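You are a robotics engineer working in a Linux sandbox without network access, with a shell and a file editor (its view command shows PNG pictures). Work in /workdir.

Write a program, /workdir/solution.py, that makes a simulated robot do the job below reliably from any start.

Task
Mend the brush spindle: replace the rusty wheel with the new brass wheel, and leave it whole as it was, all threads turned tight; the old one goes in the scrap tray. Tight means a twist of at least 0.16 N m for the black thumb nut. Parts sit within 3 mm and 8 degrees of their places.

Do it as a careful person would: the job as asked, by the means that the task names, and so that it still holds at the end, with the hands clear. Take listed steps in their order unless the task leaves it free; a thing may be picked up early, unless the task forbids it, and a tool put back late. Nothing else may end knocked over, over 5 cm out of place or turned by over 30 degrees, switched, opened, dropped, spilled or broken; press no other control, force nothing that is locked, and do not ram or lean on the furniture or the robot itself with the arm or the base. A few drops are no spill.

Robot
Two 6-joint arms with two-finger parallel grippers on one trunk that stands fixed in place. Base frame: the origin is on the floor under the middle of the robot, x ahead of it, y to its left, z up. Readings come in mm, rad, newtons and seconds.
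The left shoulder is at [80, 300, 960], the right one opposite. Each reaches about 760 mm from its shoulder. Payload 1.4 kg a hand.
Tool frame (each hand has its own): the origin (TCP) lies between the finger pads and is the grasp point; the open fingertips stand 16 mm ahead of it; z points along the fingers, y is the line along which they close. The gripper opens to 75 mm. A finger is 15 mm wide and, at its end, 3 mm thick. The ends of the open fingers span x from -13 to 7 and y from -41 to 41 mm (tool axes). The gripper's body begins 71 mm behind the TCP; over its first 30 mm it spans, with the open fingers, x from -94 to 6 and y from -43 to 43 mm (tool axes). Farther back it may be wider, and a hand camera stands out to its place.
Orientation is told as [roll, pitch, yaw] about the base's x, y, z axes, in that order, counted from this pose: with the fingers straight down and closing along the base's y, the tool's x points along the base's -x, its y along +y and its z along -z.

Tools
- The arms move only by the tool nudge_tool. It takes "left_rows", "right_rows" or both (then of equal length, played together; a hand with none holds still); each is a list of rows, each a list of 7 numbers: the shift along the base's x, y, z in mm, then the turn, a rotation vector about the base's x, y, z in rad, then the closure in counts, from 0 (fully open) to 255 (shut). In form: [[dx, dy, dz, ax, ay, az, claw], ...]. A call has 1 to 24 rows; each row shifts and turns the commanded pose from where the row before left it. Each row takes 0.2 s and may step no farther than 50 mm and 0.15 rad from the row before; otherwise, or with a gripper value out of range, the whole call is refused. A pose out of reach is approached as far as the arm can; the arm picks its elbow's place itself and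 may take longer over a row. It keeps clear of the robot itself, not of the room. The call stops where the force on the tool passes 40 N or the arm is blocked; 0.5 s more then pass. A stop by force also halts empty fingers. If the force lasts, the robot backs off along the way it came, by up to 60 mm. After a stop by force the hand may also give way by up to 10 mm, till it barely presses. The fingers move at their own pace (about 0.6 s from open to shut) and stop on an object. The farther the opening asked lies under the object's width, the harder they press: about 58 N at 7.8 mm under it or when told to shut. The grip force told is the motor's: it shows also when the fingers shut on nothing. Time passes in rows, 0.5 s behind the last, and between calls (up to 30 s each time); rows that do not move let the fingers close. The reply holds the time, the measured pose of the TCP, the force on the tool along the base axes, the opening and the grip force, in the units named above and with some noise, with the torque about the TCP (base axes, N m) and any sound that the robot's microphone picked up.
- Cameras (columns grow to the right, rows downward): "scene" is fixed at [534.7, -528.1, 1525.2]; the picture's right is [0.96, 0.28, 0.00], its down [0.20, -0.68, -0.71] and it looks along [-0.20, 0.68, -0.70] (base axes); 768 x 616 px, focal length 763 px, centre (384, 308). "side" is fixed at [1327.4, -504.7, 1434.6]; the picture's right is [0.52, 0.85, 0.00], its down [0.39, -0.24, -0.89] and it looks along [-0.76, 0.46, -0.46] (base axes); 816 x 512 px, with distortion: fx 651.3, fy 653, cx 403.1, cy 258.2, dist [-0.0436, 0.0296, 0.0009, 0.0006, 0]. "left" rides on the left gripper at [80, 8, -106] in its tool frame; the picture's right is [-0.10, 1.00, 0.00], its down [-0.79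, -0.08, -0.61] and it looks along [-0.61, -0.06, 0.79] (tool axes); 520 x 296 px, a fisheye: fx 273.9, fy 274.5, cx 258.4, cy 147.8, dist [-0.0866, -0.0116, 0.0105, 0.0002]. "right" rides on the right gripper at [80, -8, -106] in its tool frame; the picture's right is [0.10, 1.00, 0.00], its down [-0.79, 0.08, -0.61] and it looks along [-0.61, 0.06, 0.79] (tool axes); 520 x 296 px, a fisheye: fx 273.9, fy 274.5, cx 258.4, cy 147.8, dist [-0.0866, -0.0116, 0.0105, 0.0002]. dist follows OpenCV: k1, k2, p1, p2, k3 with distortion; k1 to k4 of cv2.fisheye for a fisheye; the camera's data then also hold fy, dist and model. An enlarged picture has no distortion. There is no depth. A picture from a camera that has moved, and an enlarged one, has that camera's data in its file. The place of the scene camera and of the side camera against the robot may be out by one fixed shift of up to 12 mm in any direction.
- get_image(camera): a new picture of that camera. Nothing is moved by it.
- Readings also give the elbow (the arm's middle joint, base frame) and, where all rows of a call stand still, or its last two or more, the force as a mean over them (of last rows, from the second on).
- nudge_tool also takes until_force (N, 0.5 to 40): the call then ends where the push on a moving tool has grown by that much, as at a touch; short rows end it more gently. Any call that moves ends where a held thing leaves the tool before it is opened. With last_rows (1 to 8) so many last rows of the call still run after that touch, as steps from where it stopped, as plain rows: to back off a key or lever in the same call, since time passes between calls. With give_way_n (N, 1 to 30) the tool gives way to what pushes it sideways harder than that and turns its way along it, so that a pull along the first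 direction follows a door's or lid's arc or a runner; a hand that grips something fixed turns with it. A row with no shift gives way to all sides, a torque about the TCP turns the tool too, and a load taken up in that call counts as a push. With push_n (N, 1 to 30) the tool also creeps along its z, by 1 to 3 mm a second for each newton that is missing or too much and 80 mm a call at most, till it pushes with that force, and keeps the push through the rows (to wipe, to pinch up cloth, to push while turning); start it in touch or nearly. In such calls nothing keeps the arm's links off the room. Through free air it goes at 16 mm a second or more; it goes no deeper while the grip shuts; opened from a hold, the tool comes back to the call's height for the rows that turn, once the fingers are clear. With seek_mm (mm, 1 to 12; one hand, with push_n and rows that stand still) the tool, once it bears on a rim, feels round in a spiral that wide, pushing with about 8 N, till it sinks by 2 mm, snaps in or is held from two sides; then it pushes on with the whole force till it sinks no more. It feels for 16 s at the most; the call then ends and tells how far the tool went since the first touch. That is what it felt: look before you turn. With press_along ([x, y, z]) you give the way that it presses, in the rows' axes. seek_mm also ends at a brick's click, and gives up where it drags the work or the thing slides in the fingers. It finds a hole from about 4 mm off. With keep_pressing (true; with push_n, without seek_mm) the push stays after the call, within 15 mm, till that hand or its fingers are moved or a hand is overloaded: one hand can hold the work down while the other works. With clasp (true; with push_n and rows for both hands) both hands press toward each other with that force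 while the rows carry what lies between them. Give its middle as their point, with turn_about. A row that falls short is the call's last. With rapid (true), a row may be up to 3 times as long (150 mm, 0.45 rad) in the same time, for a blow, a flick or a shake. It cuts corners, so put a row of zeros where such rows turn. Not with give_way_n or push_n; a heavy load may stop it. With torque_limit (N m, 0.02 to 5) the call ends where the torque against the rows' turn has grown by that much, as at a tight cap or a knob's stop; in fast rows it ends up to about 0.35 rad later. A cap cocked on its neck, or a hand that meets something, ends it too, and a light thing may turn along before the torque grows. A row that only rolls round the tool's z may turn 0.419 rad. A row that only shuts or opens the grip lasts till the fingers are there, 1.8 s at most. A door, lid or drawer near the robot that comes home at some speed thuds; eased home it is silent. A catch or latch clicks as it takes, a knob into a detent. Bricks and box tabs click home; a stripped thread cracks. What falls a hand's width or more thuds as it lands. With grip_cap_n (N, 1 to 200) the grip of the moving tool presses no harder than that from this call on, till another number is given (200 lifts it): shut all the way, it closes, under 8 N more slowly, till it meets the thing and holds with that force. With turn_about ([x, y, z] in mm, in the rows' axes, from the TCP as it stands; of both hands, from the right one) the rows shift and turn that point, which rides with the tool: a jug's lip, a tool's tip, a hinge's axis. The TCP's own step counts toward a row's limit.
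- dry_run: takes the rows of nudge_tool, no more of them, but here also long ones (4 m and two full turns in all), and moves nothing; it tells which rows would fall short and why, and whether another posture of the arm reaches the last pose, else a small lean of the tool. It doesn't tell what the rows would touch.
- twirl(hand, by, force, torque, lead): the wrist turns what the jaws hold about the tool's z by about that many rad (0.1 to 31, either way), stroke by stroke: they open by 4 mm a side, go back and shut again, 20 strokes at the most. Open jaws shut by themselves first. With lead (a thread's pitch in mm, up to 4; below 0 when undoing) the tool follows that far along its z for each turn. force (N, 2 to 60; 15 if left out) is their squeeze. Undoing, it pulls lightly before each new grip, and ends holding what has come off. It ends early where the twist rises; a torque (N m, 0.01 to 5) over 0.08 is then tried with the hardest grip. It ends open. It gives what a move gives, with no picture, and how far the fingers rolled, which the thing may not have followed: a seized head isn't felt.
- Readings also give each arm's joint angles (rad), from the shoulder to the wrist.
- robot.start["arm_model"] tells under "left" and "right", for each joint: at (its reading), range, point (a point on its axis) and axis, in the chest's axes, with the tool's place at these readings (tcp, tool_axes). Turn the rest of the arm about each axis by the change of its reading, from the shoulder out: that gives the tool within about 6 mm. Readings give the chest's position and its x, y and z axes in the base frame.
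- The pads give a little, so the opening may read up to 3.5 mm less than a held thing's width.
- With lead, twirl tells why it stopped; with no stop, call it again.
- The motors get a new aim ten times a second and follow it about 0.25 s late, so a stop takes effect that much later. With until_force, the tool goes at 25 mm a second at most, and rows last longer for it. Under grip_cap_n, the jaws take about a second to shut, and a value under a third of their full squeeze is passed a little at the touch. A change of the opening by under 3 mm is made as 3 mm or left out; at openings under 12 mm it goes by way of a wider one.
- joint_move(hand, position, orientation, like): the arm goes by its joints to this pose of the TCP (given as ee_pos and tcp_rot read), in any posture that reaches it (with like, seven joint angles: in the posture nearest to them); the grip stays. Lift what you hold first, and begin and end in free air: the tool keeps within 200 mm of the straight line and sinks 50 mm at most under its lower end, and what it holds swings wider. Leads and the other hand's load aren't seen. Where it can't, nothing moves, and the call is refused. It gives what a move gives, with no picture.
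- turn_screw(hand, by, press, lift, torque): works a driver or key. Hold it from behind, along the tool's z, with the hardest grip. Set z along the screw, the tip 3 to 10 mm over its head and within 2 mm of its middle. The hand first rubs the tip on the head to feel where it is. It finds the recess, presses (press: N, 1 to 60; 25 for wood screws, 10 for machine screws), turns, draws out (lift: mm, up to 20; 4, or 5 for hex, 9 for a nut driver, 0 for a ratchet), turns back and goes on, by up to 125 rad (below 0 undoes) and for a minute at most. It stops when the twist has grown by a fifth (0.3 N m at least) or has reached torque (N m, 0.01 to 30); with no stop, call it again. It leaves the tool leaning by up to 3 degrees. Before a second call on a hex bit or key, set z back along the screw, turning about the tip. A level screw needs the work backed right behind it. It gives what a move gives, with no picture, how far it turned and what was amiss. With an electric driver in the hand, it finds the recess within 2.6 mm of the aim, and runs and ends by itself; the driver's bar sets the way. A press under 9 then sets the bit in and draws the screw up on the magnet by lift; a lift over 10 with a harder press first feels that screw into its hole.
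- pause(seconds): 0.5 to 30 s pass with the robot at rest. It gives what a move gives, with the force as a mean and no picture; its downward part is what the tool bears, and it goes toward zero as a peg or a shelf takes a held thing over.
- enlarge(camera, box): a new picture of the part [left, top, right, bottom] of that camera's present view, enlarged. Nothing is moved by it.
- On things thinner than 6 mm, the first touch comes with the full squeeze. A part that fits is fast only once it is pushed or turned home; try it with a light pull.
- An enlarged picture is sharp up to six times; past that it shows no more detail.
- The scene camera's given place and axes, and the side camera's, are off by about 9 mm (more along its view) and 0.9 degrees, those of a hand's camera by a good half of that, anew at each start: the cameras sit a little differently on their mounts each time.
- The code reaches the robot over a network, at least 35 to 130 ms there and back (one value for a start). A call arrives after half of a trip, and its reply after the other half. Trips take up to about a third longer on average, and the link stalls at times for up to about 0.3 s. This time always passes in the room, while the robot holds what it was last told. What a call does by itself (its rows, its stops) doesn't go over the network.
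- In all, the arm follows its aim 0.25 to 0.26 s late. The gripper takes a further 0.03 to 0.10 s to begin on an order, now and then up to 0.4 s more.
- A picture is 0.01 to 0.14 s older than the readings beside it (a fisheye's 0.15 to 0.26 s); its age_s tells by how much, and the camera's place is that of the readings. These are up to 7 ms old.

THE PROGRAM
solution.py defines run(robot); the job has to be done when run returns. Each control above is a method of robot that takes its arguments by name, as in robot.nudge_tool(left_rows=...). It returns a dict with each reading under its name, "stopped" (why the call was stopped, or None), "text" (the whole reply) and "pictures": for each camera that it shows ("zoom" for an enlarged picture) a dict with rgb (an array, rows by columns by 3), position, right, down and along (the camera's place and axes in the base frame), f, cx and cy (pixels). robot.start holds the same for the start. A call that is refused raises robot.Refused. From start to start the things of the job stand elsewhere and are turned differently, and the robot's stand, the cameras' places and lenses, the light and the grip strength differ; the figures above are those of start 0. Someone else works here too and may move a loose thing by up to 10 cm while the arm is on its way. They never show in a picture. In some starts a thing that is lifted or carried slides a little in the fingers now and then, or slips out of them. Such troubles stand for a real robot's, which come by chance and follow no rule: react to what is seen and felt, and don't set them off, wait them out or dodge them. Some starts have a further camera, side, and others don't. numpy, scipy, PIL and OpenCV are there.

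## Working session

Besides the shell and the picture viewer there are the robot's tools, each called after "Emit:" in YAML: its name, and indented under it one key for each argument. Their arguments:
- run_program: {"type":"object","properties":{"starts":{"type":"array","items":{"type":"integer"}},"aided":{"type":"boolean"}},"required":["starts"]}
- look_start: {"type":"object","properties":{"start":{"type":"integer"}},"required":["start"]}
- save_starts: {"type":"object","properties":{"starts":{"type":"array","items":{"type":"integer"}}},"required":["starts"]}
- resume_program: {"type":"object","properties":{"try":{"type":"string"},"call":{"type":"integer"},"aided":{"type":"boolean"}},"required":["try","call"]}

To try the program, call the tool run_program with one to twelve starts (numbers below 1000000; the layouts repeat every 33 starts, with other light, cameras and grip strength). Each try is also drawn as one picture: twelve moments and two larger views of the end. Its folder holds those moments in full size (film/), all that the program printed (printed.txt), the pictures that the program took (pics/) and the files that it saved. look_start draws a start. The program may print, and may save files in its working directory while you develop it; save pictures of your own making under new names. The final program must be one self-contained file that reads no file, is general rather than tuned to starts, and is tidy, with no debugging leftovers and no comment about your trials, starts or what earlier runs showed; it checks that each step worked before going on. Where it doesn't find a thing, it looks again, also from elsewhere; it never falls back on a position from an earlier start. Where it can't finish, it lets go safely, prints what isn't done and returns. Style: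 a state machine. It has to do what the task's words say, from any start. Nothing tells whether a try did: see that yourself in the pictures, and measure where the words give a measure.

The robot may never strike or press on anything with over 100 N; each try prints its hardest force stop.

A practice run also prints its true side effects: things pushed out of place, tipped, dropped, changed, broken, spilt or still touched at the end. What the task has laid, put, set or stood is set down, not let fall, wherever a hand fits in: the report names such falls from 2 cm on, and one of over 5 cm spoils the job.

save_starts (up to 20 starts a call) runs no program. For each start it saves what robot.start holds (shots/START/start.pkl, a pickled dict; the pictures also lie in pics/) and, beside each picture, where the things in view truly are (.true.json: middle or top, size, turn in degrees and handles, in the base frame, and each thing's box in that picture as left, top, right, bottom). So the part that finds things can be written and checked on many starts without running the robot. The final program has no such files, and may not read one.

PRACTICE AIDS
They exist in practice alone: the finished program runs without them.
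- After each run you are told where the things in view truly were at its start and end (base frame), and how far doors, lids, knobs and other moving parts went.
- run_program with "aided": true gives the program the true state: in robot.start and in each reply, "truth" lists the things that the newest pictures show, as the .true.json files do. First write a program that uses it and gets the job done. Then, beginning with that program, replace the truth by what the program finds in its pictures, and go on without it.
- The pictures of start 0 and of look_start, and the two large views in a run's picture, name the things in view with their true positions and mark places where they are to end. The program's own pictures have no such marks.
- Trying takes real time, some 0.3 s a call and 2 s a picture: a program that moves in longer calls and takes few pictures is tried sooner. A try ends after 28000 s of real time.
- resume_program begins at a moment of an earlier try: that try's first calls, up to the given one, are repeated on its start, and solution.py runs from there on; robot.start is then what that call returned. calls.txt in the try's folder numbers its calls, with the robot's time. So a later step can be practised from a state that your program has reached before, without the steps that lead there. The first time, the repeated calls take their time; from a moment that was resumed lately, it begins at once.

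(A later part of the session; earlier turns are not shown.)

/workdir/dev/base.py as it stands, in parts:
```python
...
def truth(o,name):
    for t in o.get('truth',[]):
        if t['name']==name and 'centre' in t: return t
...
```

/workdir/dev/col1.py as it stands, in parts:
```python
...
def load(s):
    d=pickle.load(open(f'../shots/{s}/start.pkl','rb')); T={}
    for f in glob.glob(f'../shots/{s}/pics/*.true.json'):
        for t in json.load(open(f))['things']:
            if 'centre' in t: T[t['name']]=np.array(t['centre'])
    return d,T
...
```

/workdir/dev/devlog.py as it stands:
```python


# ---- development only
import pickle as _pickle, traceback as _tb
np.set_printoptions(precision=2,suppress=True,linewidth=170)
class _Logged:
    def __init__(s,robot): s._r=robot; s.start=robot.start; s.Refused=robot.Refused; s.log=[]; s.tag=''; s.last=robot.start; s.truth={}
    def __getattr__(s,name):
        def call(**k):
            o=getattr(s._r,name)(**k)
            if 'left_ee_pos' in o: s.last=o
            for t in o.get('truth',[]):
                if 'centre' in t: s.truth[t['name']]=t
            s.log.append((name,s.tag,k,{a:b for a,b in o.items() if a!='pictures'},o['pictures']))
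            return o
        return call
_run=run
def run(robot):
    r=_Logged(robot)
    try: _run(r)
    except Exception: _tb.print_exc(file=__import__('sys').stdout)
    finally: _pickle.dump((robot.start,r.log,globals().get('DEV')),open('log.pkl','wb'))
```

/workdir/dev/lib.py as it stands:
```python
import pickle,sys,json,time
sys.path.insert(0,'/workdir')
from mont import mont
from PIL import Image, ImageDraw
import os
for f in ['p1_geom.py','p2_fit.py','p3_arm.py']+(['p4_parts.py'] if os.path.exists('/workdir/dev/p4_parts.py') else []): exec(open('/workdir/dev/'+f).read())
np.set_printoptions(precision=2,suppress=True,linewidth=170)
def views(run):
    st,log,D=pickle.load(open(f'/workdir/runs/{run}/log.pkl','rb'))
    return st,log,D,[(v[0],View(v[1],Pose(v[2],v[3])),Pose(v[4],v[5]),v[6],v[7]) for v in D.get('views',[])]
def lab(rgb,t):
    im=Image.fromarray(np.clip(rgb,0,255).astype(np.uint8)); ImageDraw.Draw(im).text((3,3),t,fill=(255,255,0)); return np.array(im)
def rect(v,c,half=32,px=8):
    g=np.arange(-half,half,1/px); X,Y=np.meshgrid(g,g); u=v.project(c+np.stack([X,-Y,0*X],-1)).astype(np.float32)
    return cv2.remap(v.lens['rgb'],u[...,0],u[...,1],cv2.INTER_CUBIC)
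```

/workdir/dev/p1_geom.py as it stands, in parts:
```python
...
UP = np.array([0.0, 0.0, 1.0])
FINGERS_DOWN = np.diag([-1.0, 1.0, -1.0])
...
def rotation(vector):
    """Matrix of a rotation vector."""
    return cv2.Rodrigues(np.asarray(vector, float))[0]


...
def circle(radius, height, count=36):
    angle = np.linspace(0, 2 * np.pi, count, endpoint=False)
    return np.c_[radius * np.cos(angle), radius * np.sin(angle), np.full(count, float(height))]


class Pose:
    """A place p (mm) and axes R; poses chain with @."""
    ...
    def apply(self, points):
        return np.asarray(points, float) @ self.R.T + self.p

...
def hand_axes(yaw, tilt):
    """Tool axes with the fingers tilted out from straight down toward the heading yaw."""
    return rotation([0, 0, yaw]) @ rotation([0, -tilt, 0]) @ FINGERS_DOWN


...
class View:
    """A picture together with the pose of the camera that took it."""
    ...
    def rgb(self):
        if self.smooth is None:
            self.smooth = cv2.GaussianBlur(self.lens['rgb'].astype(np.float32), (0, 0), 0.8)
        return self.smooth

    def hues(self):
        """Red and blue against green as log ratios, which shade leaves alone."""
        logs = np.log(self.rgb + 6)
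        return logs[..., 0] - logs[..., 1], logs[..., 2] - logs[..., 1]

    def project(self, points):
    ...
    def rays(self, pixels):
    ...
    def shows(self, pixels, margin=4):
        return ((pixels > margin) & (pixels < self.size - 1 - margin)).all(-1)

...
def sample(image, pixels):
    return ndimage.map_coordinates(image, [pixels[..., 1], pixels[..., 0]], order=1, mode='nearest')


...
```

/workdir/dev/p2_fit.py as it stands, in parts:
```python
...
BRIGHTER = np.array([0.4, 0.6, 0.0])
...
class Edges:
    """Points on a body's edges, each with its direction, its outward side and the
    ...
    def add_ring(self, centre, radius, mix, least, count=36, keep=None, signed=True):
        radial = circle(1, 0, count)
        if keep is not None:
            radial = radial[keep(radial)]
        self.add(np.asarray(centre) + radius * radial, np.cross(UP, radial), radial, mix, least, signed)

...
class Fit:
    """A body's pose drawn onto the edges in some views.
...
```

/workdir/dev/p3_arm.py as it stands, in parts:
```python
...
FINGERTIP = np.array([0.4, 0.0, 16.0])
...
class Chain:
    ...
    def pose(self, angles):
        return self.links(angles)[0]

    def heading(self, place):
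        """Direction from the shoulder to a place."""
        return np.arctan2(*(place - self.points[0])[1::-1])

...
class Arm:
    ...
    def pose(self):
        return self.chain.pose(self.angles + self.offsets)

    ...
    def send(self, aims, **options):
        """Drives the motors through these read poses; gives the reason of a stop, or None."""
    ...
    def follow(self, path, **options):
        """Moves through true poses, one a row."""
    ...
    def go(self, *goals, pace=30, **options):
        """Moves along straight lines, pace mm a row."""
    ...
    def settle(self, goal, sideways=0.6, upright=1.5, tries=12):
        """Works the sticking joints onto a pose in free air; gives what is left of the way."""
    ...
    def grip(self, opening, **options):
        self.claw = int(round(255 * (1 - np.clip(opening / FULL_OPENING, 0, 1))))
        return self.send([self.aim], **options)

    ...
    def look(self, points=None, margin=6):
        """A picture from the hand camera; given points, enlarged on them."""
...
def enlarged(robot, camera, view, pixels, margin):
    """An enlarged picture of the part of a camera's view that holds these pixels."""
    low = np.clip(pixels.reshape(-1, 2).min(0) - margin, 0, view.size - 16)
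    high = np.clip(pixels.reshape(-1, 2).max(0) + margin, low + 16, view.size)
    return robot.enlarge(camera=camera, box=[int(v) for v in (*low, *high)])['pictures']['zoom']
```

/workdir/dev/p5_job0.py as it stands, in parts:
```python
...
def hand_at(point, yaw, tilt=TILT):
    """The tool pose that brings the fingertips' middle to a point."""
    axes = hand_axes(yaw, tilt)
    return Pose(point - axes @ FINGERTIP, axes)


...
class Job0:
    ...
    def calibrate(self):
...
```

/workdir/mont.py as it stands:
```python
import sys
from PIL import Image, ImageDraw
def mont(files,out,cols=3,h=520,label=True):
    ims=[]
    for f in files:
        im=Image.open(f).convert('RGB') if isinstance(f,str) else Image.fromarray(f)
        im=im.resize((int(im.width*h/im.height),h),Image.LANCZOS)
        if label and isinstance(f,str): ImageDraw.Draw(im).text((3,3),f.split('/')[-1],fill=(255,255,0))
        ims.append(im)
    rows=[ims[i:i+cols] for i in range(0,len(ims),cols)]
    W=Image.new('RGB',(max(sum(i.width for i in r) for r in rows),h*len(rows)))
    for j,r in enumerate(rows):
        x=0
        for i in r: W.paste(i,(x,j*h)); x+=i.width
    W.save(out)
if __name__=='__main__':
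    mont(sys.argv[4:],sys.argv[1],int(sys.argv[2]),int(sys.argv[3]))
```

View /tmp/m.png

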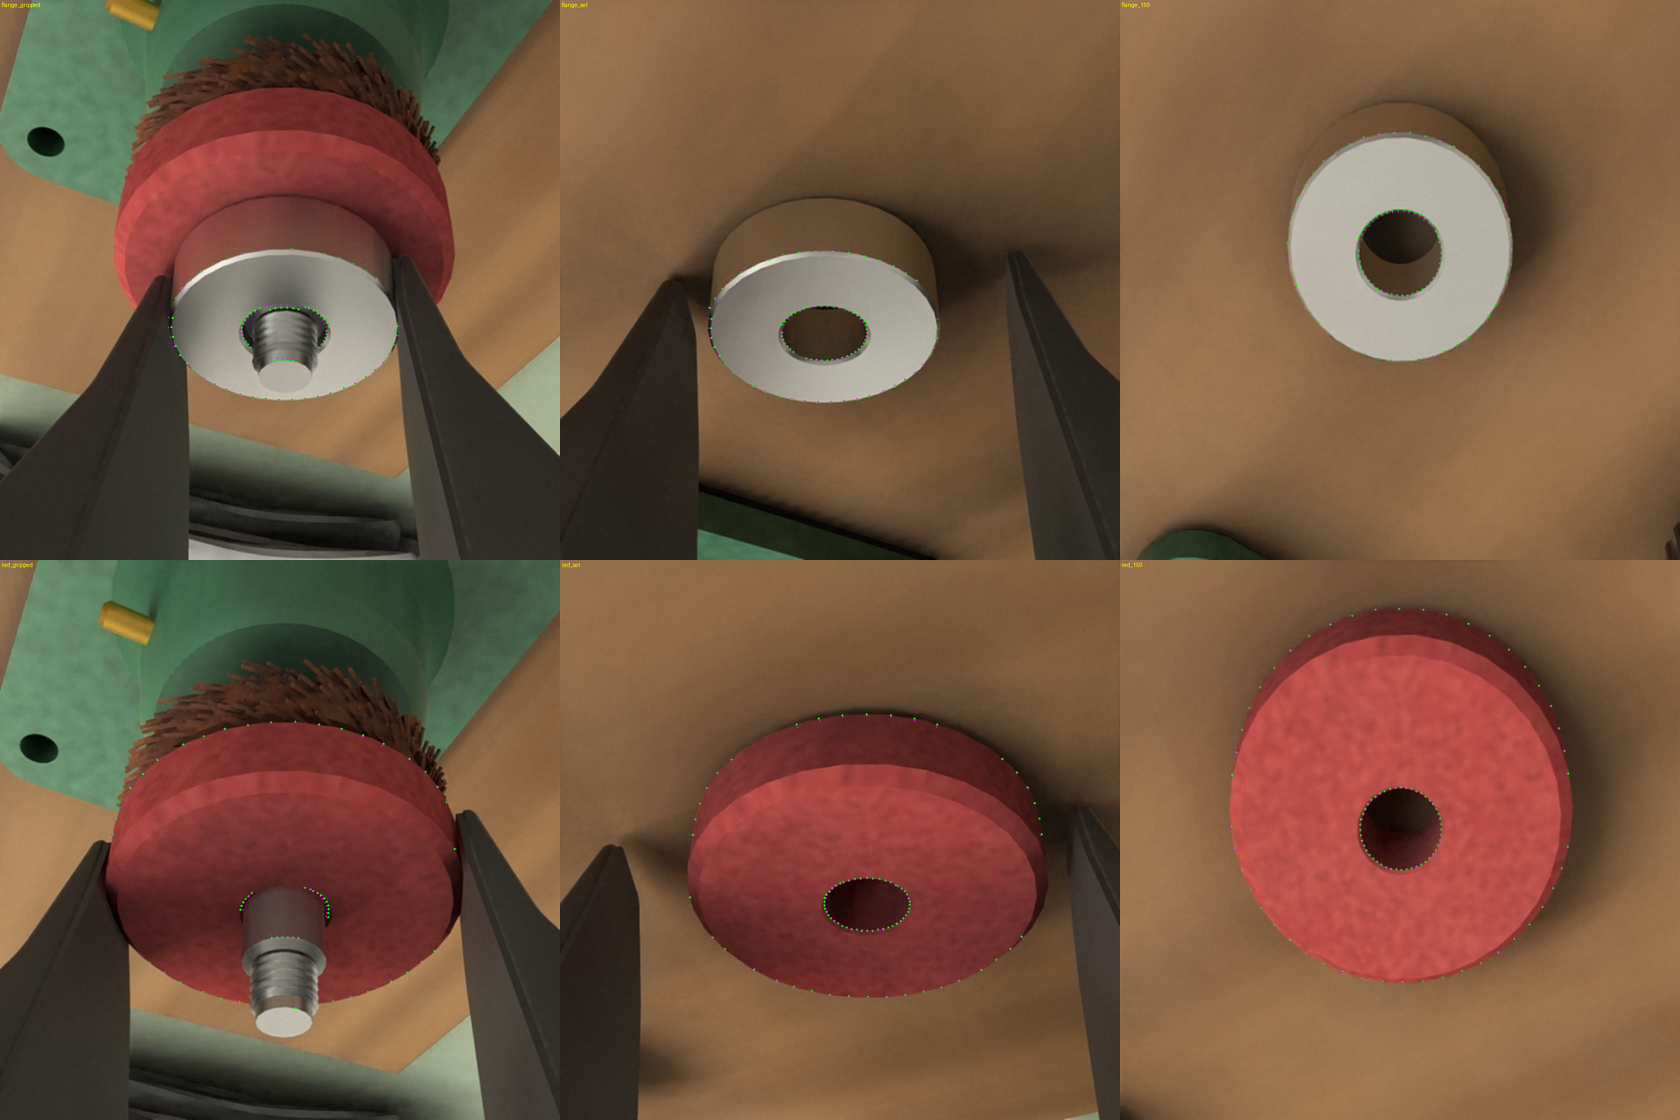

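```bash
cd /workdir/dev; cat > exp6.py <<'E'

DEV={}
def show(robot,names=('black thumb nut','green brush spindle')):
    return [(n.split()[0],robot.truth[n]['centre'],robot.truth[n]['yaw'],robot.truth[n]['tilt']) for n in names if n in robot.truth]
def snap(robot,L,tag,pts=None):
    robot.tag=tag; L.send([L.aim]); v=L.look(pts); DEV.setdefault('views',[]).append((tag,v.lens,v.pose.p,v.pose.R,L.pose.p,L.pose.R,L.opening,dict(robot.truth))); robot.tag=''
def run(robot):
    J=Job0(robot); L=J.left; Rr=J.right
    Rr.go(Pose([300,-250,1000],hand_axes(0,0)),pace=45)
    J.calibrate()
    S=J.spindle; h=L.chain.heading(S.p)
    DEV.update(S=(S.p,S.R),offsets=L.offsets,mount=(L.mount.p,L.mount.R))
    # brass wheel
    t=robot.truth; d=np.subtract(t['brass wheel']['centre'],t['green brush spindle']['centre'])*[1,1,0]
    dy=(np.arctan2(S.R[1,0],S.R[0,0])+np.pi/4+np.pi/2)%np.pi-np.pi/2
    spot=S.p+rotation(UP*dy)@d; y=L.chain.heading(spot)
    L.go(hand_at(spot+UP*150,y)); snap(robot,L,'brass_150',spot+circle(38,7))
    L.go(hand_at(spot+UP*45,y),pace=10); L.settle(hand_at(spot+UP*45,y)); snap(robot,L,'brass_45',spot+circle(38,7))
    L.go(hand_at(spot+UP*3,y),pace=6); print(L.settle(hand_at(spot+UP*3,y))); snap(robot,L,'brass_set',L.pose.apply(circle(38,9)))
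    L.grip(0,grip_cap_n=30); print(L.opening); snap(robot,L,'brass_gripped',L.pose.apply(circle(38,9)))
    L.go(hand_at(spot+UP*150,y),pace=10); snap(robot,L,'brass_lifted',L.pose.apply(circle(38,9)))
    for yy in(0,1.57,-1.57):
        L.go(hand_at(spot+UP*200,y+yy,0 if yy==0 else .26))
        for cam in('scene','side'):
            v=View(robot.start['pictures'][cam]); z=enlarged(robot,cam,v,v.project(L.pose.apply(np.r_[circle(120,20),circle(130,-230)])),0)
            DEV.setdefault('hand',[]).append((z,L.pose.p,L.pose.R,L.opening))
    L.go(hand_at(spot+UP*150,y),hand_at(spot+UP*20,y)); L.go(hand_at(spot-UP*1,y),pace=5); L.grip(75); L.go(hand_at(spot+UP*160,y))
    tip=S.p+UP*106; y0=h+.6
    L.grip(50)
    L.go(hand_at(tip+UP*50,y0)); L.go(hand_at(tip+UP*22,y0),pace=10); L.settle(hand_at(tip+UP*22,y0))
    L.go(hand_at(tip,y0),pace=6); L.settle(hand_at(tip,y0))
    def yaw(): return np.degrees(Rotation.from_matrix(L.pose.R@FINGERS_DOWN).as_euler('ZYX')[0]-y0)
    def turn(angles,tag):
        for a in angles:
            p=hand_at(tip,y0+np.radians(a)); st=L.follow([p,p,p,p]); txt=robot.last['text']
            print(tag,a,st,'yaw %.1f'%yaw(),L.moment,L.force,L.opening,[l for l in txt.split('\n') if 'ound' in l or 'micro' in l or 'crack' in l])
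    L.grip(0,grip_cap_n=25); L.send([L.aim]*3)
    turn(range(1,16,1),'loosen'); turn([20,25,30],'loosen'); L.look(S.apply(circle(35,100))); print(show(robot))
    turn([25,20,15,10,8,6,4,2,0,-2,-4,-6,-8,-10,-12,-14,-16,-18,-20],'tighten'); L.look(S.apply(circle(35,100))); print(show(robot))
    for a in range(-24,-61,-6): turn([a],'more'); L.look(S.apply(circle(35,100))); print(show(robot))
    print(robot.last['text'])
E
cat p1_geom.py p2_fit.py p3_arm.py p5_job0.py exp6.py devlog.py > ../solution.py
```

```text
(no output)
```

Emit:
run_program:
  starts: [0]
  aided: true

```text
start 0: the program ran to its end; ended at 142 s after 123 calls; force stops 0; side effects: bs nut is still touched; picture: runs/009_start0/film.png
truly, at the start (base frame, mm): brass wheel middle [326.0, 192.0, 756.0], turned -11.0 degrees; red scouring wheel middle [445.0, 226.0, 832.0], turned -45.0 degrees; silver clamp flange middle [445.0, 226.0, 845.0], turned -45.0 degrees; black thumb nut middle [445.0, 226.0, 860.0], turned -45.0 degrees; rusty wheel middle [445.0, 226.0, 818.0], turned -45.0 degrees; scrap tray top [547.0, -78.0, 744.0], turned -44.0 degrees; funnel middle [438.0, -509.0, 872.0], turned -5.0 degrees; dark hardboard middle [364.0, 272.0, 744.0], turned -45.0 degrees; scrap tray middle [547.0, -78.0, 751.0], turned -44.0 degrees; green brush spindle middle [445.0, 226.0, 804.0], turned -45.0 degrees; waste jar middle [615.0, -573.0, 884.0], turned -55.0 degrees; lid middle [615.0, -573.0, 954.0], turned -55.0 degrees; brush spindle leaflet middle [518.0, 545.0, 873.0], turned -47.0 degrees
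truly, at the end (base frame, mm): brass wheel middle [326.0, 192.0, 756.0], turned -11.0 degrees; red scouring wheel middle [445.0, 226.0, 832.0], turned -45.0 degrees; silver clamp flange middle [446.0, 227.0, 845.0], turned -53.0 degrees; black thumb nut middle [445.0, 226.0, 860.0], turned -45.0 degrees; rusty wheel middle [445.0, 226.0, 818.0], turned -45.0 degrees; scrap tray top [547.0, -78.0, 744.0], turned -44.0 degrees; green brush spindle middle [445.0, 226.0, 804.0], turned -45.0 degrees; dark hardboard middle [364.0, 272.0, 744.0], turned -45.0 degrees; brush spindle leaflet middle [518.0, 545.0, 873.0], turned -47.0 degrees; funnel middle [438.0, -509.0, 872.0], turned -5.0 degrees; folded grey t-shirt middle [721.0, 66.0, 771.0], turned -44.0 degrees; scrap tray middle [547.0, -78.0, 751.0], turned -44.0 degrees; folded grey t-shirt middle [725.0, 58.0, 750.0], turned -46.0 degrees
 33.0 []
tighten -8 None yaw -5.7 [0.14 0.11 0.32] [ 1.9 -2.5  0. ] 33.2 []
tighten -10 None yaw -8.1 [0.07 0.08 0.24] [ 0.8  0.2 -1.7] 33.0 []
tighten -12 None yaw -10.0 [0.13 0.07 0.25] [ 0.4 -0.1 -1.2] 33.0 []
tighten -14 None yaw -12.2 [0.1  0.05 0.22] [ 1.  -0.7 -1.4] 33.0 []
tighten -16 None yaw -14.6 [0.08 0.09 0.21] [ 1.8  0.1 -0.2] 32.9 []
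tighten -18 None yaw -16.4 [0.06 0.05 0.2 ] [-0.1  0.4 -1.2] 32.8 []
tighten -20 None yaw -19.0 [0.06 0.01 0.14] [ 0.1 -0.9 -0.5] 32.6 []
[('black', [446.0, 226.0, 860.0], -45.0, 0), ('green', [446.0, 226.0, 804.0], -45.0, 0)]
more -24 None yaw -22.4 [0.   0.01 0.2 ] [ 0.7 -0.5 -0.2] 32.3 []
[('black', [445.0, 226.0, 860.0], -45.0, 0), ('green', [445.0, 226.0, 804.0], -45.0, 0)]
more -30 None yaw -27.1 [-0.06 -0.01  0.4 ] [ 0.6 -1.4 -0.9] 32.6 []
[('black', [445.0, 226.0, 860.0], -45.0, 0), ('green', [445.0, 226.0, 804.0], -45.0, 0)]
more -36 None yaw -33.4 [-0.03  0.    0.29] [ 1.  -0.5 -0.1] 33.0 []
[('black', [445.0, 226.0, 860.0], -45.0, 0), ('green', [445.0, 226.0, 804.0], -45.0, 0)]
more -42 None yaw -40.2 [ 0.03 -0.04  0.27] [-0.1  0.5 -0.4] 33.0 []
[('black', [445.0, 226.0, 860.0], -45.0, 0), ('green', [445.0, 226.0, 804.0], -45.0, 0)]
more -48 None yaw -46.4 [ 0.02 -0.04  0.18] [-0.9 -0.3 -0.9] 32.8 []
[('black', [445.0, 226.0, 860.0], -45.0, 0), ('green', [445.0, 226.0, 804.0], -45.0, 0)]
more -54 None yaw -52.6 [ 0.03 -0.04  0.19] [-0.7 -1.4 -1.3] 32.3 []
[('black', [445.0, 226.0, 860.0], -45.0, 0), ('green', [445.0, 226.0, 804.0], -45.0, 0)]
more -60 None yaw -57.1 [-0.03  0.    0.36] [ 0.  -0.7 -1.1] 32.6 []
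[('black', [445.0, 226.0, 860.0], -45.0, 0), ('green', [445.0, 226.0, 804.0], -45.0, 0)]
t: 141.8
left_ee_pos: [449.1, 226.0, 867.4]
left_tcp_rot: [0.056, -0.225, -0.679]
left_ft_force: [0.0, -0.7, -1.1]
left_mean force: [-0.25, -1.0, -0.72]
left_moment: [-0.03, 0.0, 0.36]
left_opening: 32.6
left_gripper_force: 22.3
left_joint angles: [0.215, 0.48, 0.0, 1.665, 0.768, 1.52, -0.45]
left_elbow: [198.8, 270.0, 1193.9]
right_ee_pos: [300.0, -249.4, 999.8]
right_tcp_rot: [0.004, 0.0, 0.002]
right_ft_force: [0.4, 0.1, -0.1]
right_mean force: [0.14, -0.06, 0.14]
right_moment: [-0.01, -0.04, 0.02]
right_opening: 75.0
right_gripper_force: 0.0
right_joint angles: [0.175, 0.063, 0.0, 1.682, 1.396, 1.567, 0.173]
right_elbow: [95.9, -294.1, 1223.0]
left joints allow a turn about the tool's z of: [1.571, -2.618]
chest position: [0.0, -0.2, 960.0]
chest axes: [[1.0, 0.0, 0.0], [0.0, 1.0, 0.0], [0.0, 0.0, 1.0]]
```

```bash
cd /workdir/runs/009_start0; tail -n +18 printed.txt | cut -c1-200
```

```text
[ 0.11 -0.37  0.11 -0.   -0.   -0.  ]
54.0
loosen 1 None yaw 0.1 [-0.13 -0.02 -0.12] [-0.1  0.5 -0.3] 33.0 []
loosen 2 None yaw 0.3 [-0.15 -0.06 -0.17] [-0.2  0.7 -0.5] 32.9 []
loosen 3 None yaw 1.7 [ 0.   -0.01 -0.12] [-0.2  0.  -0.8] 32.9 []
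loosen 4 None yaw 2.4 [-0.07  0.   -0.12] [-1.1  0.2 -0.2] 32.9 []
loosen 5 None yaw 3.7 [ 0.08  0.05 -0.08] [0.3 0.9 0.1] 32.6 []
loosen 6 None yaw 4.6 [-0.03  0.01 -0.08] [0.3 0.2 0.1] 32.6 []
loosen 7 None yaw 5.4 [ 0.01  0.01 -0.11] [-1.   0.3 -1.1] 32.5 []
loosen 8 None yaw 6.2 [ 0.03  0.04 -0.17] [-0.5  0.  -0.9] 32.5 []
loosen 9 None yaw 7.0 [-0.09 -0.04 -0.21] [-0.5  0.8  0.4] 32.5 []
loosen 10 None yaw 8.1 [-0.09 -0.04 -0.2 ] [-0.3  1.3  0.3] 32.5 []
loosen 11 None yaw 8.9 [-0.07 -0.07 -0.23] [-1.2  0.4 -0.9] 32.5 []
loosen 12 None yaw 10.0 [-0.11 -0.02 -0.24] [-0.6  0.8 -1.2] 32.5 []
loosen 13 None yaw 11.1 [-0.15 -0.04 -0.28] [ 0.6  1.4 -0.2] 32.5 []
loosen 14 None yaw 12.0 [-0.04  0.02 -0.22] [-1.5  0.9  1. ] 32.5 []
loosen 15 None yaw 12.9 [-0.09 -0.04 -0.24] [-0.2  1.3  0.1] 32.5 []
loosen 20 None yaw 18.2 [-0.14 -0.12 -0.17] [-1.7  1.8 -0.2] 32.5 []
loosen 25 None yaw 23.7 [-0.07 -0.06 -0.13] [-1.6  1.3 -0.6] 32.5 []
loosen 30 None yaw 29.1 [-0.03 -0.06 -0.12] [-1.4  0.1 -1.1] 32.5 []
[('black', [446.0, 226.0, 860.0], -23.0, 0), ('green', [446.0, 226.0, 804.0], -45.0, 0)]
tighten 25 None yaw 25.9 [-0.05 -0.11  0.06] [ 0.  -0.7  0.7] 32.5 []
tighten 20 None yaw 21.4 [-0.04 -0.05  0.13] [ 0.4  0.2 -0.1] 32.5 []
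tighten 15 None yaw 16.6 [0.13 0.08 0.22] [ 1.5 -0.6  0.9] 32.5 []
tighten 10 None yaw 11.8 [-0.04 -0.04  0.29] [ 0.8 -1.4  0.1] 32.5 []
tighten 8 None yaw 10.1 [0.05 0.02 0.26] [ 0.5 -0.3 -1. ] 32.5 []
tighten 6 None yaw 7.7 [0.04 0.04 0.28] [ 0.5 -2.   0.8] 32.5 []
tighten 4 None yaw 6.0 [-0.04 -0.06  0.29] [ 0.9 -1.6 -0.9] 32.5 []
tighten 2 None yaw 4.8 [0.09 0.04 0.36] [ 0.5 -1.2 -1.5] 32.5 []
tighten 0 None yaw 2.9 [0.13 0.02 0.42] [ 1.  -1.5  0.3] 32.8 []
tighten -2 None yaw 0.7 [ 0.13 -0.01  0.4 ] [ 1.  -1.1  0.5] 32.8 []
tighten -4 None yaw -1.5 [ 0.08 -0.04  0.41] [-0.9 -0.8 -1.3] 33.0 []
tighten -6 None yaw -3.6 [-0.06  0.01  0.36] [-0.2  0.5 -0.5] 33.0 []
tighten -8 None yaw -5.7 [0.14 0.11 0.32] [ 1.9 -2.5  0. ] 33.2 []
tighten -10 None yaw -8.1 [0.07 0.08 0.24] [ 0.8  0.2 -1.7] 33.0 []
tighten -12 None yaw -10.0 [0.13 0.07 0.25] [ 0.4 -0.1 -1.2] 33.0 []
tighten -14 None yaw -12.2 [0.1  0.05 0.22] [ 1.  -0.7 -1.4] 33.0 []
tighten -16 None yaw -14.6 [0.08 0.09 0.21] [ 1.8  0.1 -0.2] 32.9 []
tighten -18 None yaw -16.4 [0.06 0.05 0.2 ] [-0.1  0.4 -1.2] 32.8 []
tighten -20 None yaw -19.0 [0.06 0.01 0.14] [ 0.1 -0.9 -0.5] 32.6 []
[('black', [446.0, 226.0, 860.0], -45.0, 0), ('green', [446.0, 226.0, 804.0], -45.0, 0)]
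more -24 None yaw -22.4 [0.   0.01 0.2 ] [ 0.7 -0.5 -0.2] 32.3 []
[('black', [445.0, 226.0, 860.0], -45.0, 0), ('green', [445.0, 226.0, 804.0], -45.0, 0)]
more -30 None yaw -27.1 [-0.06 -0.01  0.4 ] [ 0.6 -1.4 -0.9] 32.6 []
[('black', [445.0, 226.0, 860.0], -45.0, 0), ('green', [445.0, 226.0, 804.0], -45.0, 0)]
more -36 None yaw -33.4 [-0.03  0.    0.29] [ 1.  -0.5 -0.1] 33.0 []
[('black', [445.0, 226.0, 860.0], -45.0, 0), ('green', [445.0, 226.0, 804.0], -45.0, 0)]
more -42 None yaw -40.2 [ 0.03 -0.04  0.27] [-0.1  0.5 -0.4] 33.0 []
[('black', [445.0, 226.0, 860.0], -45.0, 0), ('green', [445.0, 226.0, 804.0], -45.0, 0)]
more -48 None yaw -46.4 [ 0.02 -0.04  0.18] [-0.9 -0.3 -0.9] 32.8 []
[('black', [445.0, 226.0, 860.0], -45.0, 0), ('green', [445.0, 226.0, 804.0], -45.0, 0)]
more -54 None yaw -52.6 [ 0.03 -0.04  0.19] [-0.7 -1.4 -1.3] 32.3 []
[('black', [445.0, 226.0, 860.0], -45.0, 0), ('green', [445.0, 226.0, 804.0], -45.0, 0)]
more -60 None yaw -57.1 [-0.03  0.    0.36] [ 0.  -0.7 -1.1] 32.6 []
[('black', [445.0, 226.0, 860.0], -45.0, 0), ('green', [445.0, 226.0, 804.0], -45.0, 0)]
t: 141.8
left_ee_pos: [449.1, 226.0, 867.4]
left_tcp_rot: [0.056, -0.225, -0.679]
left_ft_force: [0.0, -0.7, -1.1]
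left_mean force: [-0.25, -1.0, -0.72]
left_moment: [-0.03, 0.0, 0.36]
left_opening: 32.6
left_gripper_force: 22.3
left_joint angles: [0.215, 0.48, 0.0, 1.665, 0.768, 1.52, -0.45]
left_elbow: [198.8, 270.0, 1193.9]
right_ee_pos: [300.0, -249.4, 999.8]
right_tcp_rot: [0.004, 0.0, 0.002]
right_ft_force: [0.4, 0.1, -0.1]
right_mean force: [0.14, -0.06, 0.14]
right_moment: [-0.01, -0.04, 0.02]
right_opening: 75.0
right_gripper_force: 0.0
right_joint angles: [0.175, 0.063, 0.0, 1.682, 1.396, 1.567, 0.173]
right_elbow: [95.9, -294.1, 1223.0]
left joints allow a turn about the tool's z of: [1.571, -2.618]
chest position: [0.0, -0.2, 960.0]
chest axes: [[1.0, 0.0, 0.0], [0.0, 1.0, 0.0], [0.0, 0.0, 1.0]]
```

```bash
cd /workdir/dev; cat > g3.py <<'E'
exec(open('lib.py').read())
st,log,D,V=views('009_start0'); S=Pose(*D['S']); out=[]
for tag,v,P,op,T in V: out.append(lab(v.lens['rgb'],tag))
c=V[2][2].apply(FINGERTIP)*[1,1,0]+UP*S.p[2]
for tag,v,P,op,T in V[:3]:
    e=Edges(); e.add_ring([0,0,13.5],6.6,BRIGHTER,5,48)
    f=Fit([v],lambda *_:e,Pose(c),[5,5,1e-3,1e-5,1e-5,1e-5],(5,3,1.5,.7,.5)); print(f.pose.p,f.share)
    im=rect(v,f.pose.p+UP*14)
    for rr in range(5,31,5): cv2.ellipse(im,(256,256),(rr*8,rr*8),0,82,98,(0,255,255),1); cv2.ellipse(im,(256,256),(rr*8,rr*8),0,172,188,(0,255,255),1)
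    out.append(lab(im,tag))
mont(out,'/tmp/m.png',4,420)
out=[]
for z,p,R,op in D['hand']:
    v=View(z); im=z['rgb'].copy(); P=Pose(p,R)
    # shift so the model frame sits on the true one
    dy=(np.arctan2(S.R[1,0],S.R[0,0])+np.pi/4+np.pi/2)%np.pi-np.pi/2
    W=Pose([445.5,226.3,749],rotation(UP*-dy))@Pose(-S.p); P=W@P
    def box(x,y,zz,col):
        C=np.array(list(itertools.product(x,y,zz))); u=v.project(P.apply(C)).astype(int)
        for i,j in itertools.combinations(range(8),2):
            if (C[i]!=C[j]).sum()==1: cv2.line(im,tuple(u[i]),tuple(u[j]),col,1)
    box((-94,6),(-43,43),(-71,-101),(255,255,0)); box((60,100),(-12,28),(-86,-126),(0,255,255))
    out.append(im)
mont(out,'/tmp/m2.png',3,520)
E
python3 g3.py
```

```text
[330.81 180.4  747.98] 0.625
[329.93 180.98 747.98] 0.8958333333333334
[329.86 181.09 747.98] 0.9375
```

View /tmp/m.png

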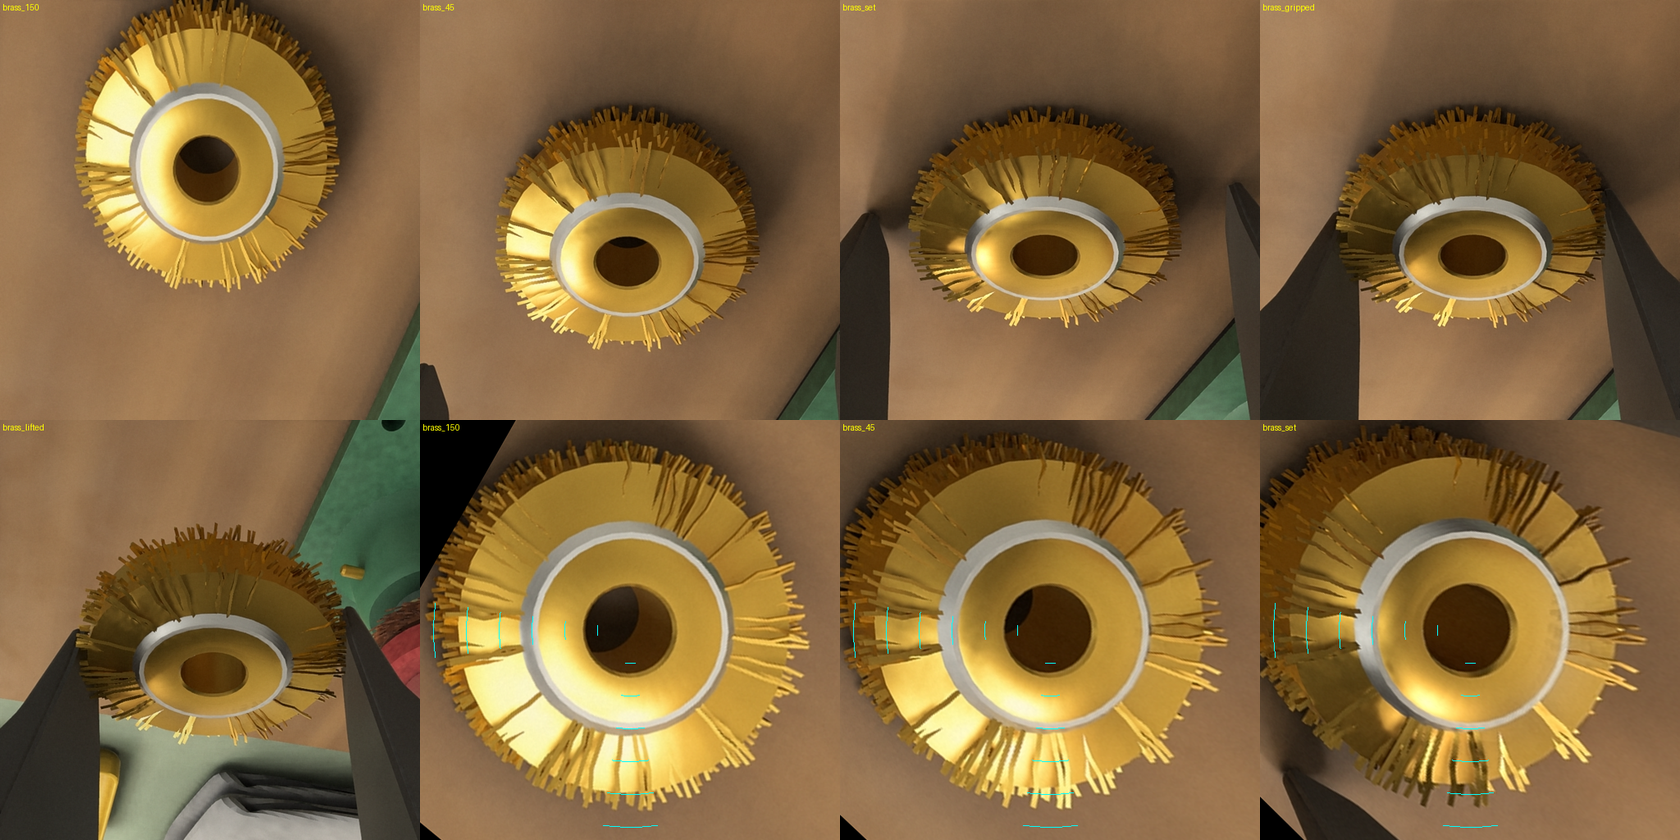

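View /tmp/m2.png

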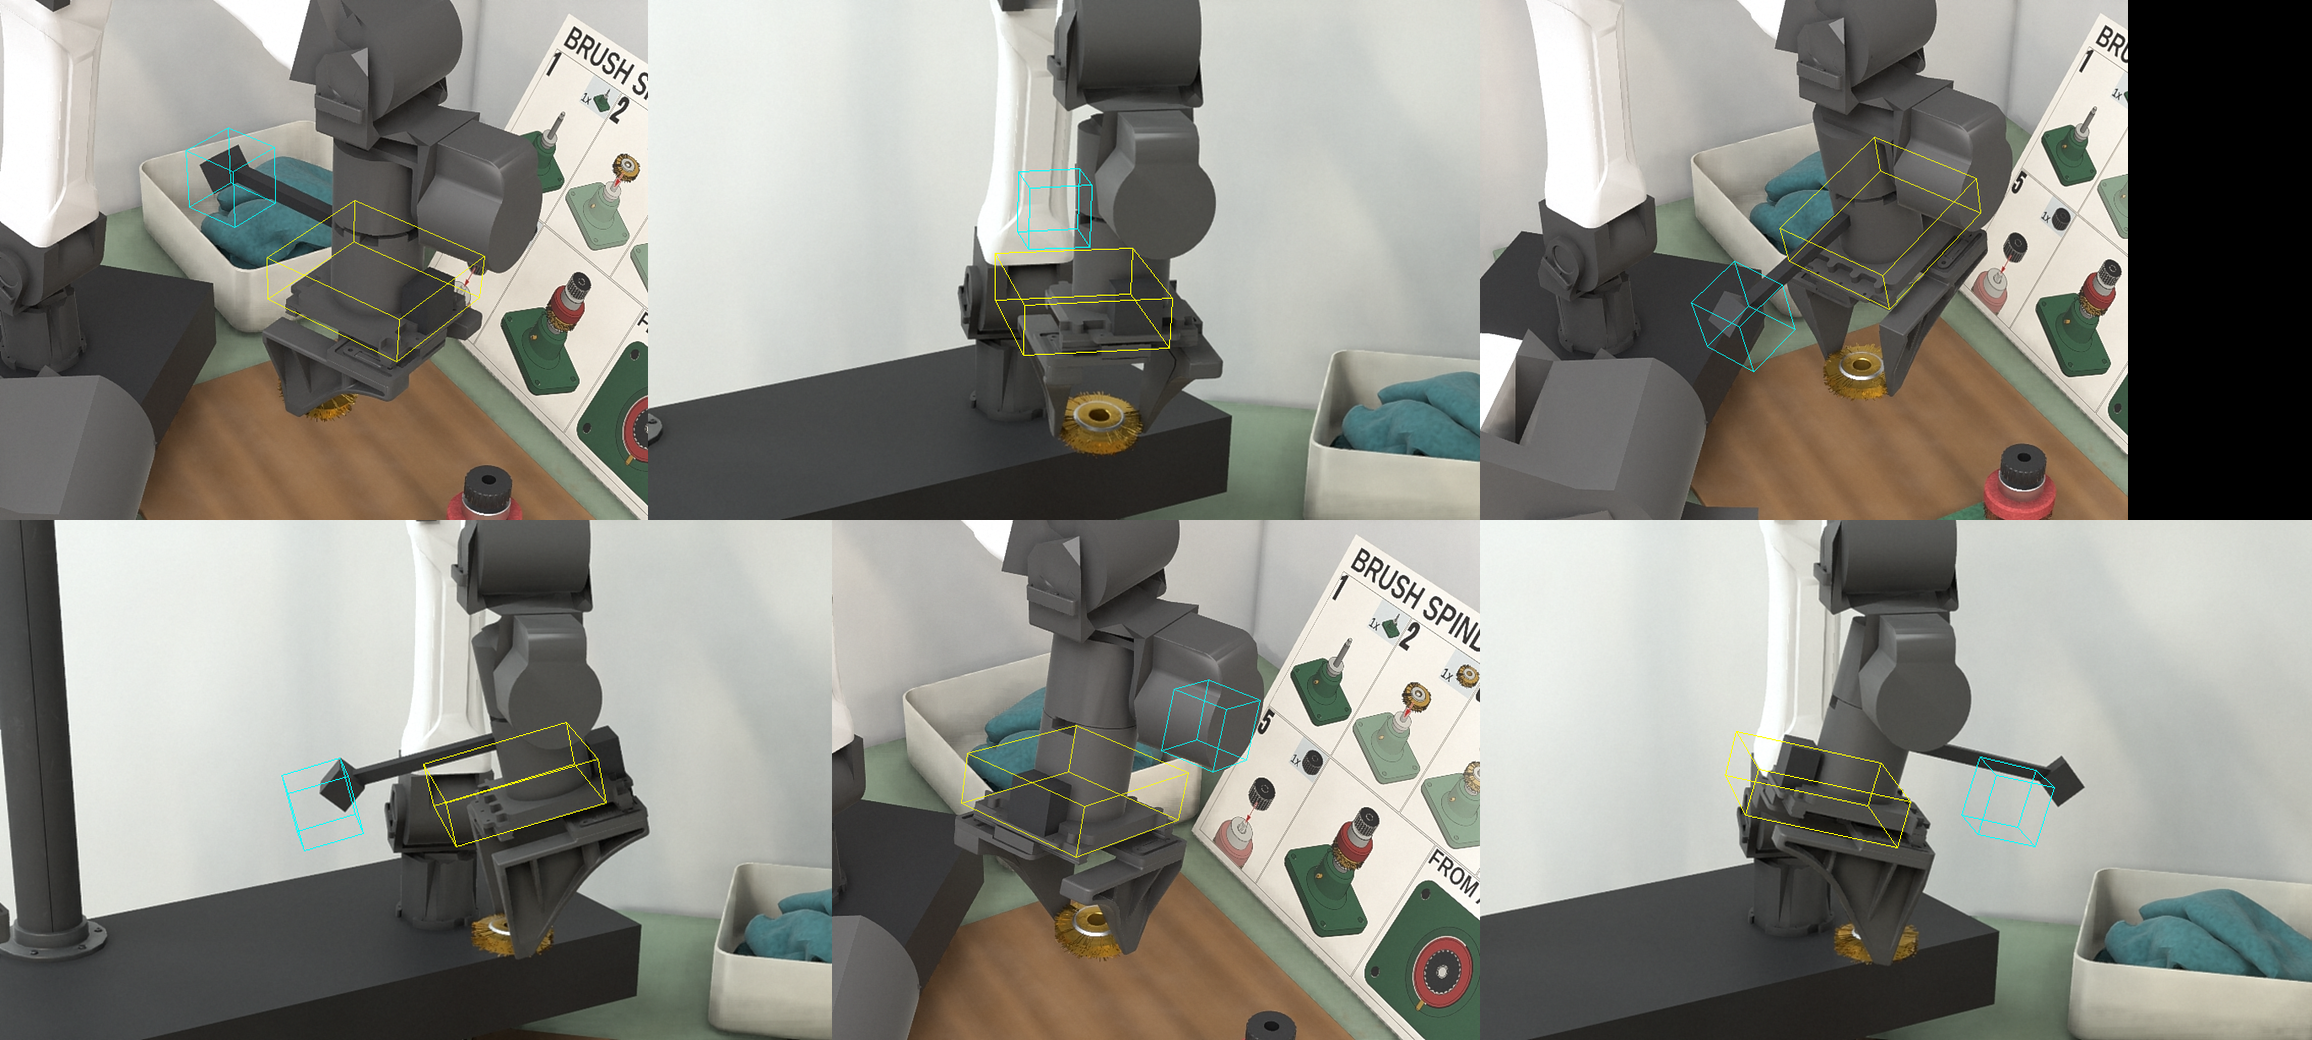

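```bash
cd /workdir/dev; cat > col2.py <<'E'
exec(open('lib.py').read())
exec(open('col1.py').read().split("if __name__")[0].split('\n',1)[1])
out={}
for s in range(33):
    d,T=load(s); S=T['green brush spindle']*[1,1,0]; Y=rotation([0,0,-np.pi/4])
    for cam in['scene','side','left']:
        v=View(d['pictures'][cam]); a,b=v.hues(); g=np.log(v.rgb[...,1]+6); o={}
        def add(n,P,sel):
            u=v.project(P); k=v.shows(u)
            if k.sum()<10: return
            X=np.c_[sample(a,u[k]),sample(b,u[k]),sample(g,u[k])]; X=X[sel(X)]
            if len(X)>5: o[n]=np.median(X,0)
        gr=lambda x0,x1,y0,y1,z:np.array([[x,y,z] for x in np.linspace(x0,x1,25) for y in np.linspace(y0,y1,25)])@Y.T
        add('plate',S+gr(-60,60,-45,45,761),lambda X:X[:,0]<-.15)
        add('wood',S+gr(-300,150,-170,-70,749),lambda X:X[:,0]>.12)
        add('table',S+gr(450,520,-170,200,740),lambda X:X[:,0]<-.03)
        add('red',S+gr(-30,30,-30,30,835),lambda X:X[:,0]>.6)
        add('brass',T['brass wheel']+gr(-25,25,-25,25,5),lambda X:X[:,1]<-.55)
        if 'scrap tray' in T: add('tray',T['scrap tray']+gr(-40,40,-30,30,-5),lambda X:X[:,1]<-.55)
        if cam=='left': add('finger',v.pose.p+100*v.rays(np.array([[x,y] for x in range(150,190,4) for y in range(200,240,4)])),lambda X:X[:,0]>-9)
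        if 'wood' in o:
            for n in o: out.setdefault((n,cam),[]).append(o[n]-(o['wood'] if n!='wood' else 0))
for k in sorted(out): X=np.array(out[k]); print(k,len(X),np.percentile(X,4,0),np.median(X,0),np.percentile(X,96,0))
st,log,D,V=views('008_start0'); S=Pose(*D['S'])
B=lambda a,b:S.apply([a-90,b-25,0]) if abs(S.R[0,0]-.707)<.2 else S.apply([90-a,25-b,0])
spot=dict(nut=B(-40,70),flange=B(-50,-20),red=B(-140,40),rusty=B(150,-110)); H=dict(nut=18,flange=12,red=14,rusty=14)
for tag,v,P,op,T in V:
    n,_,k=tag.partition('_')
    if k in('set','150','150full'):
        a,b=v.hues(); g=np.log(v.rgb[...,1]+6); c=spot[n]+[3.5,-1,0]
        f=lambda P:np.array([sample(x,v.project(P)) for x in(a,b,g)]).T
        w=f(c+circle(42,0)); w=np.median(w,0); X=f(c+np.r_[circle(10,H[n]),circle(13,H[n])])-w
        print(tag,w,np.percentile(X,10,0),np.median(X,0),np.percentile(X,90,0))
E
python3 col2.py
```

```text
('brass', 'left') 32 [-0.03 -0.51 -0.12] [-0.01 -0.48  0.02] [ 0.   -0.38  0.17]
('brass', 'scene') 32 [-0.04 -0.5  -0.24] [-0.02 -0.45  0.03] [ 0.05 -0.32  0.15]
('brass', 'side') 32 [-0.03 -0.6  -0.55] [ 0.04 -0.43 -0.34] [ 0.08 -0.26 -0.11]
('finger', 'left') 33 [-0.24  0.2  -0.87] [-0.23  0.22 -0.8 ] [-0.21  0.24 -0.73]
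('plate', 'left') 33 [-0.65  0.03 -0.42] [-0.63  0.05 -0.22] [-0.58  0.06 -0.08]
('plate', 'scene') 33 [-0.7   0.07 -0.09] [-0.68  0.08  0.03] [-0.65  0.09  0.11]
('plate', 'side') 33 [-0.66  0.08  0.03] [-0.64  0.09  0.08] [-0.59  0.1   0.14]
('red', 'left') 31 [ 0.46  0.22 -0.96] [ 0.52  0.26 -0.73] [ 0.54  0.28 -0.51]
('red', 'scene') 32 [ 0.46  0.29 -0.51] [ 0.49  0.31 -0.39] [ 0.52  0.32 -0.3 ]
('red', 'side') 32 [ 0.45  0.26 -0.49] [ 0.51  0.3  -0.33] [ 0.54  0.31 -0.26]
('table', 'left') 27 [-0.31  0.13 -0.87] [-0.29  0.16  0.49] [-0.24  0.23  0.57]
('table', 'scene') 31 [-0.35  0.16  0.44] [-0.34  0.17  0.56] [-0.33  0.18  0.65]
('table', 'side') 29 [-0.35  0.15  0.48] [-0.34  0.17  0.54] [-0.33  0.18  0.66]
('tray', 'left') 26 [-0.07 -0.55  0.03] [-0.04 -0.49  0.38] [-0.03 -0.38  0.57]
('tray', 'scene') 27 [-0.07 -0.75  0.47] [-0.05 -0.61  0.61] [-0.04 -0.55  0.68]
('tray', 'side') 27 [-0.06 -0.8   0.46] [-0.05 -0.76  0.6 ] [-0.03 -0.72  0.65]
('wood', 'left') 33 [ 0.2  -0.31  4.51] [ 0.23 -0.27  4.65] [ 0.27 -0.22  4.81]
('wood', 'scene') 33 [ 0.2  -0.35  4.49] [ 0.25 -0.3   4.62] [ 0.29 -0.26  4.73]
('wood', 'side') 33 [ 0.18 -0.35  4.36] [ 0.26 -0.32  4.52] [ 0.31 -0.24  4.66]
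nut_set [ 0.26 -0.36  4.69] [-0.24  0.26 -0.57] [-0.23  0.27 -0.54] [-0.22  0.28 -0.47]
nut_150 [ 0.27 -0.36  4.75] [-0.25  0.29 -0.5 ] [-0.24  0.3  -0.49] [-0.23  0.31 -0.48]
nut_150full [ 0.27 -0.35  4.53] [-0.25  0.28 -0.47] [-0.24  0.29 -0.44] [-0.23  0.3  -0.43]
flange_set [ 0.28 -0.35  4.56] [-0.26  0.28  0.41] [-0.25  0.28  0.57] [-0.23  0.29  0.68]
flange_150 [ 0.27 -0.35  4.72] [-0.26  0.29  0.49] [-0.25  0.29  0.5 ] [-0.25  0.29  0.52]
flange_150full [ 0.27 -0.35  4.47] [-0.26  0.28  0.56] [-0.25  0.29  0.58] [-0.25  0.29  0.6 ]
red_set [ 0.29 -0.33  4.46] [ 0.5   0.26 -0.48] [ 0.52  0.28 -0.39] [ 0.54  0.29 -0.23]
red_150 [ 0.29 -0.35  4.68] [ 0.5   0.27 -0.29] [ 0.52  0.29 -0.22] [ 0.55  0.3  -0.17]
red_150full [ 0.28 -0.35  4.33] [ 0.51  0.28 -0.16] [ 0.55  0.29 -0.11] [ 0.57  0.3  -0.08]
rusty_set [ 0.27 -0.33  4.5 ] [ 0.18 -0.11 -0.43] [ 0.22 -0.07 -0.36] [ 0.24 -0.03 -0.28]
rusty_150 [ 0.26 -0.34  4.8 ] [ 0.18 -0.08 -0.55] [ 0.22 -0.04 -0.3 ] [ 0.24  0.01 -0.24]
rusty_150full [ 0.27 -0.34  4.48] [ 0.16 -0.09 -0.44] [ 0.21 -0.05 -0.26] [ 0.23  0.02 -0.2 ]
```

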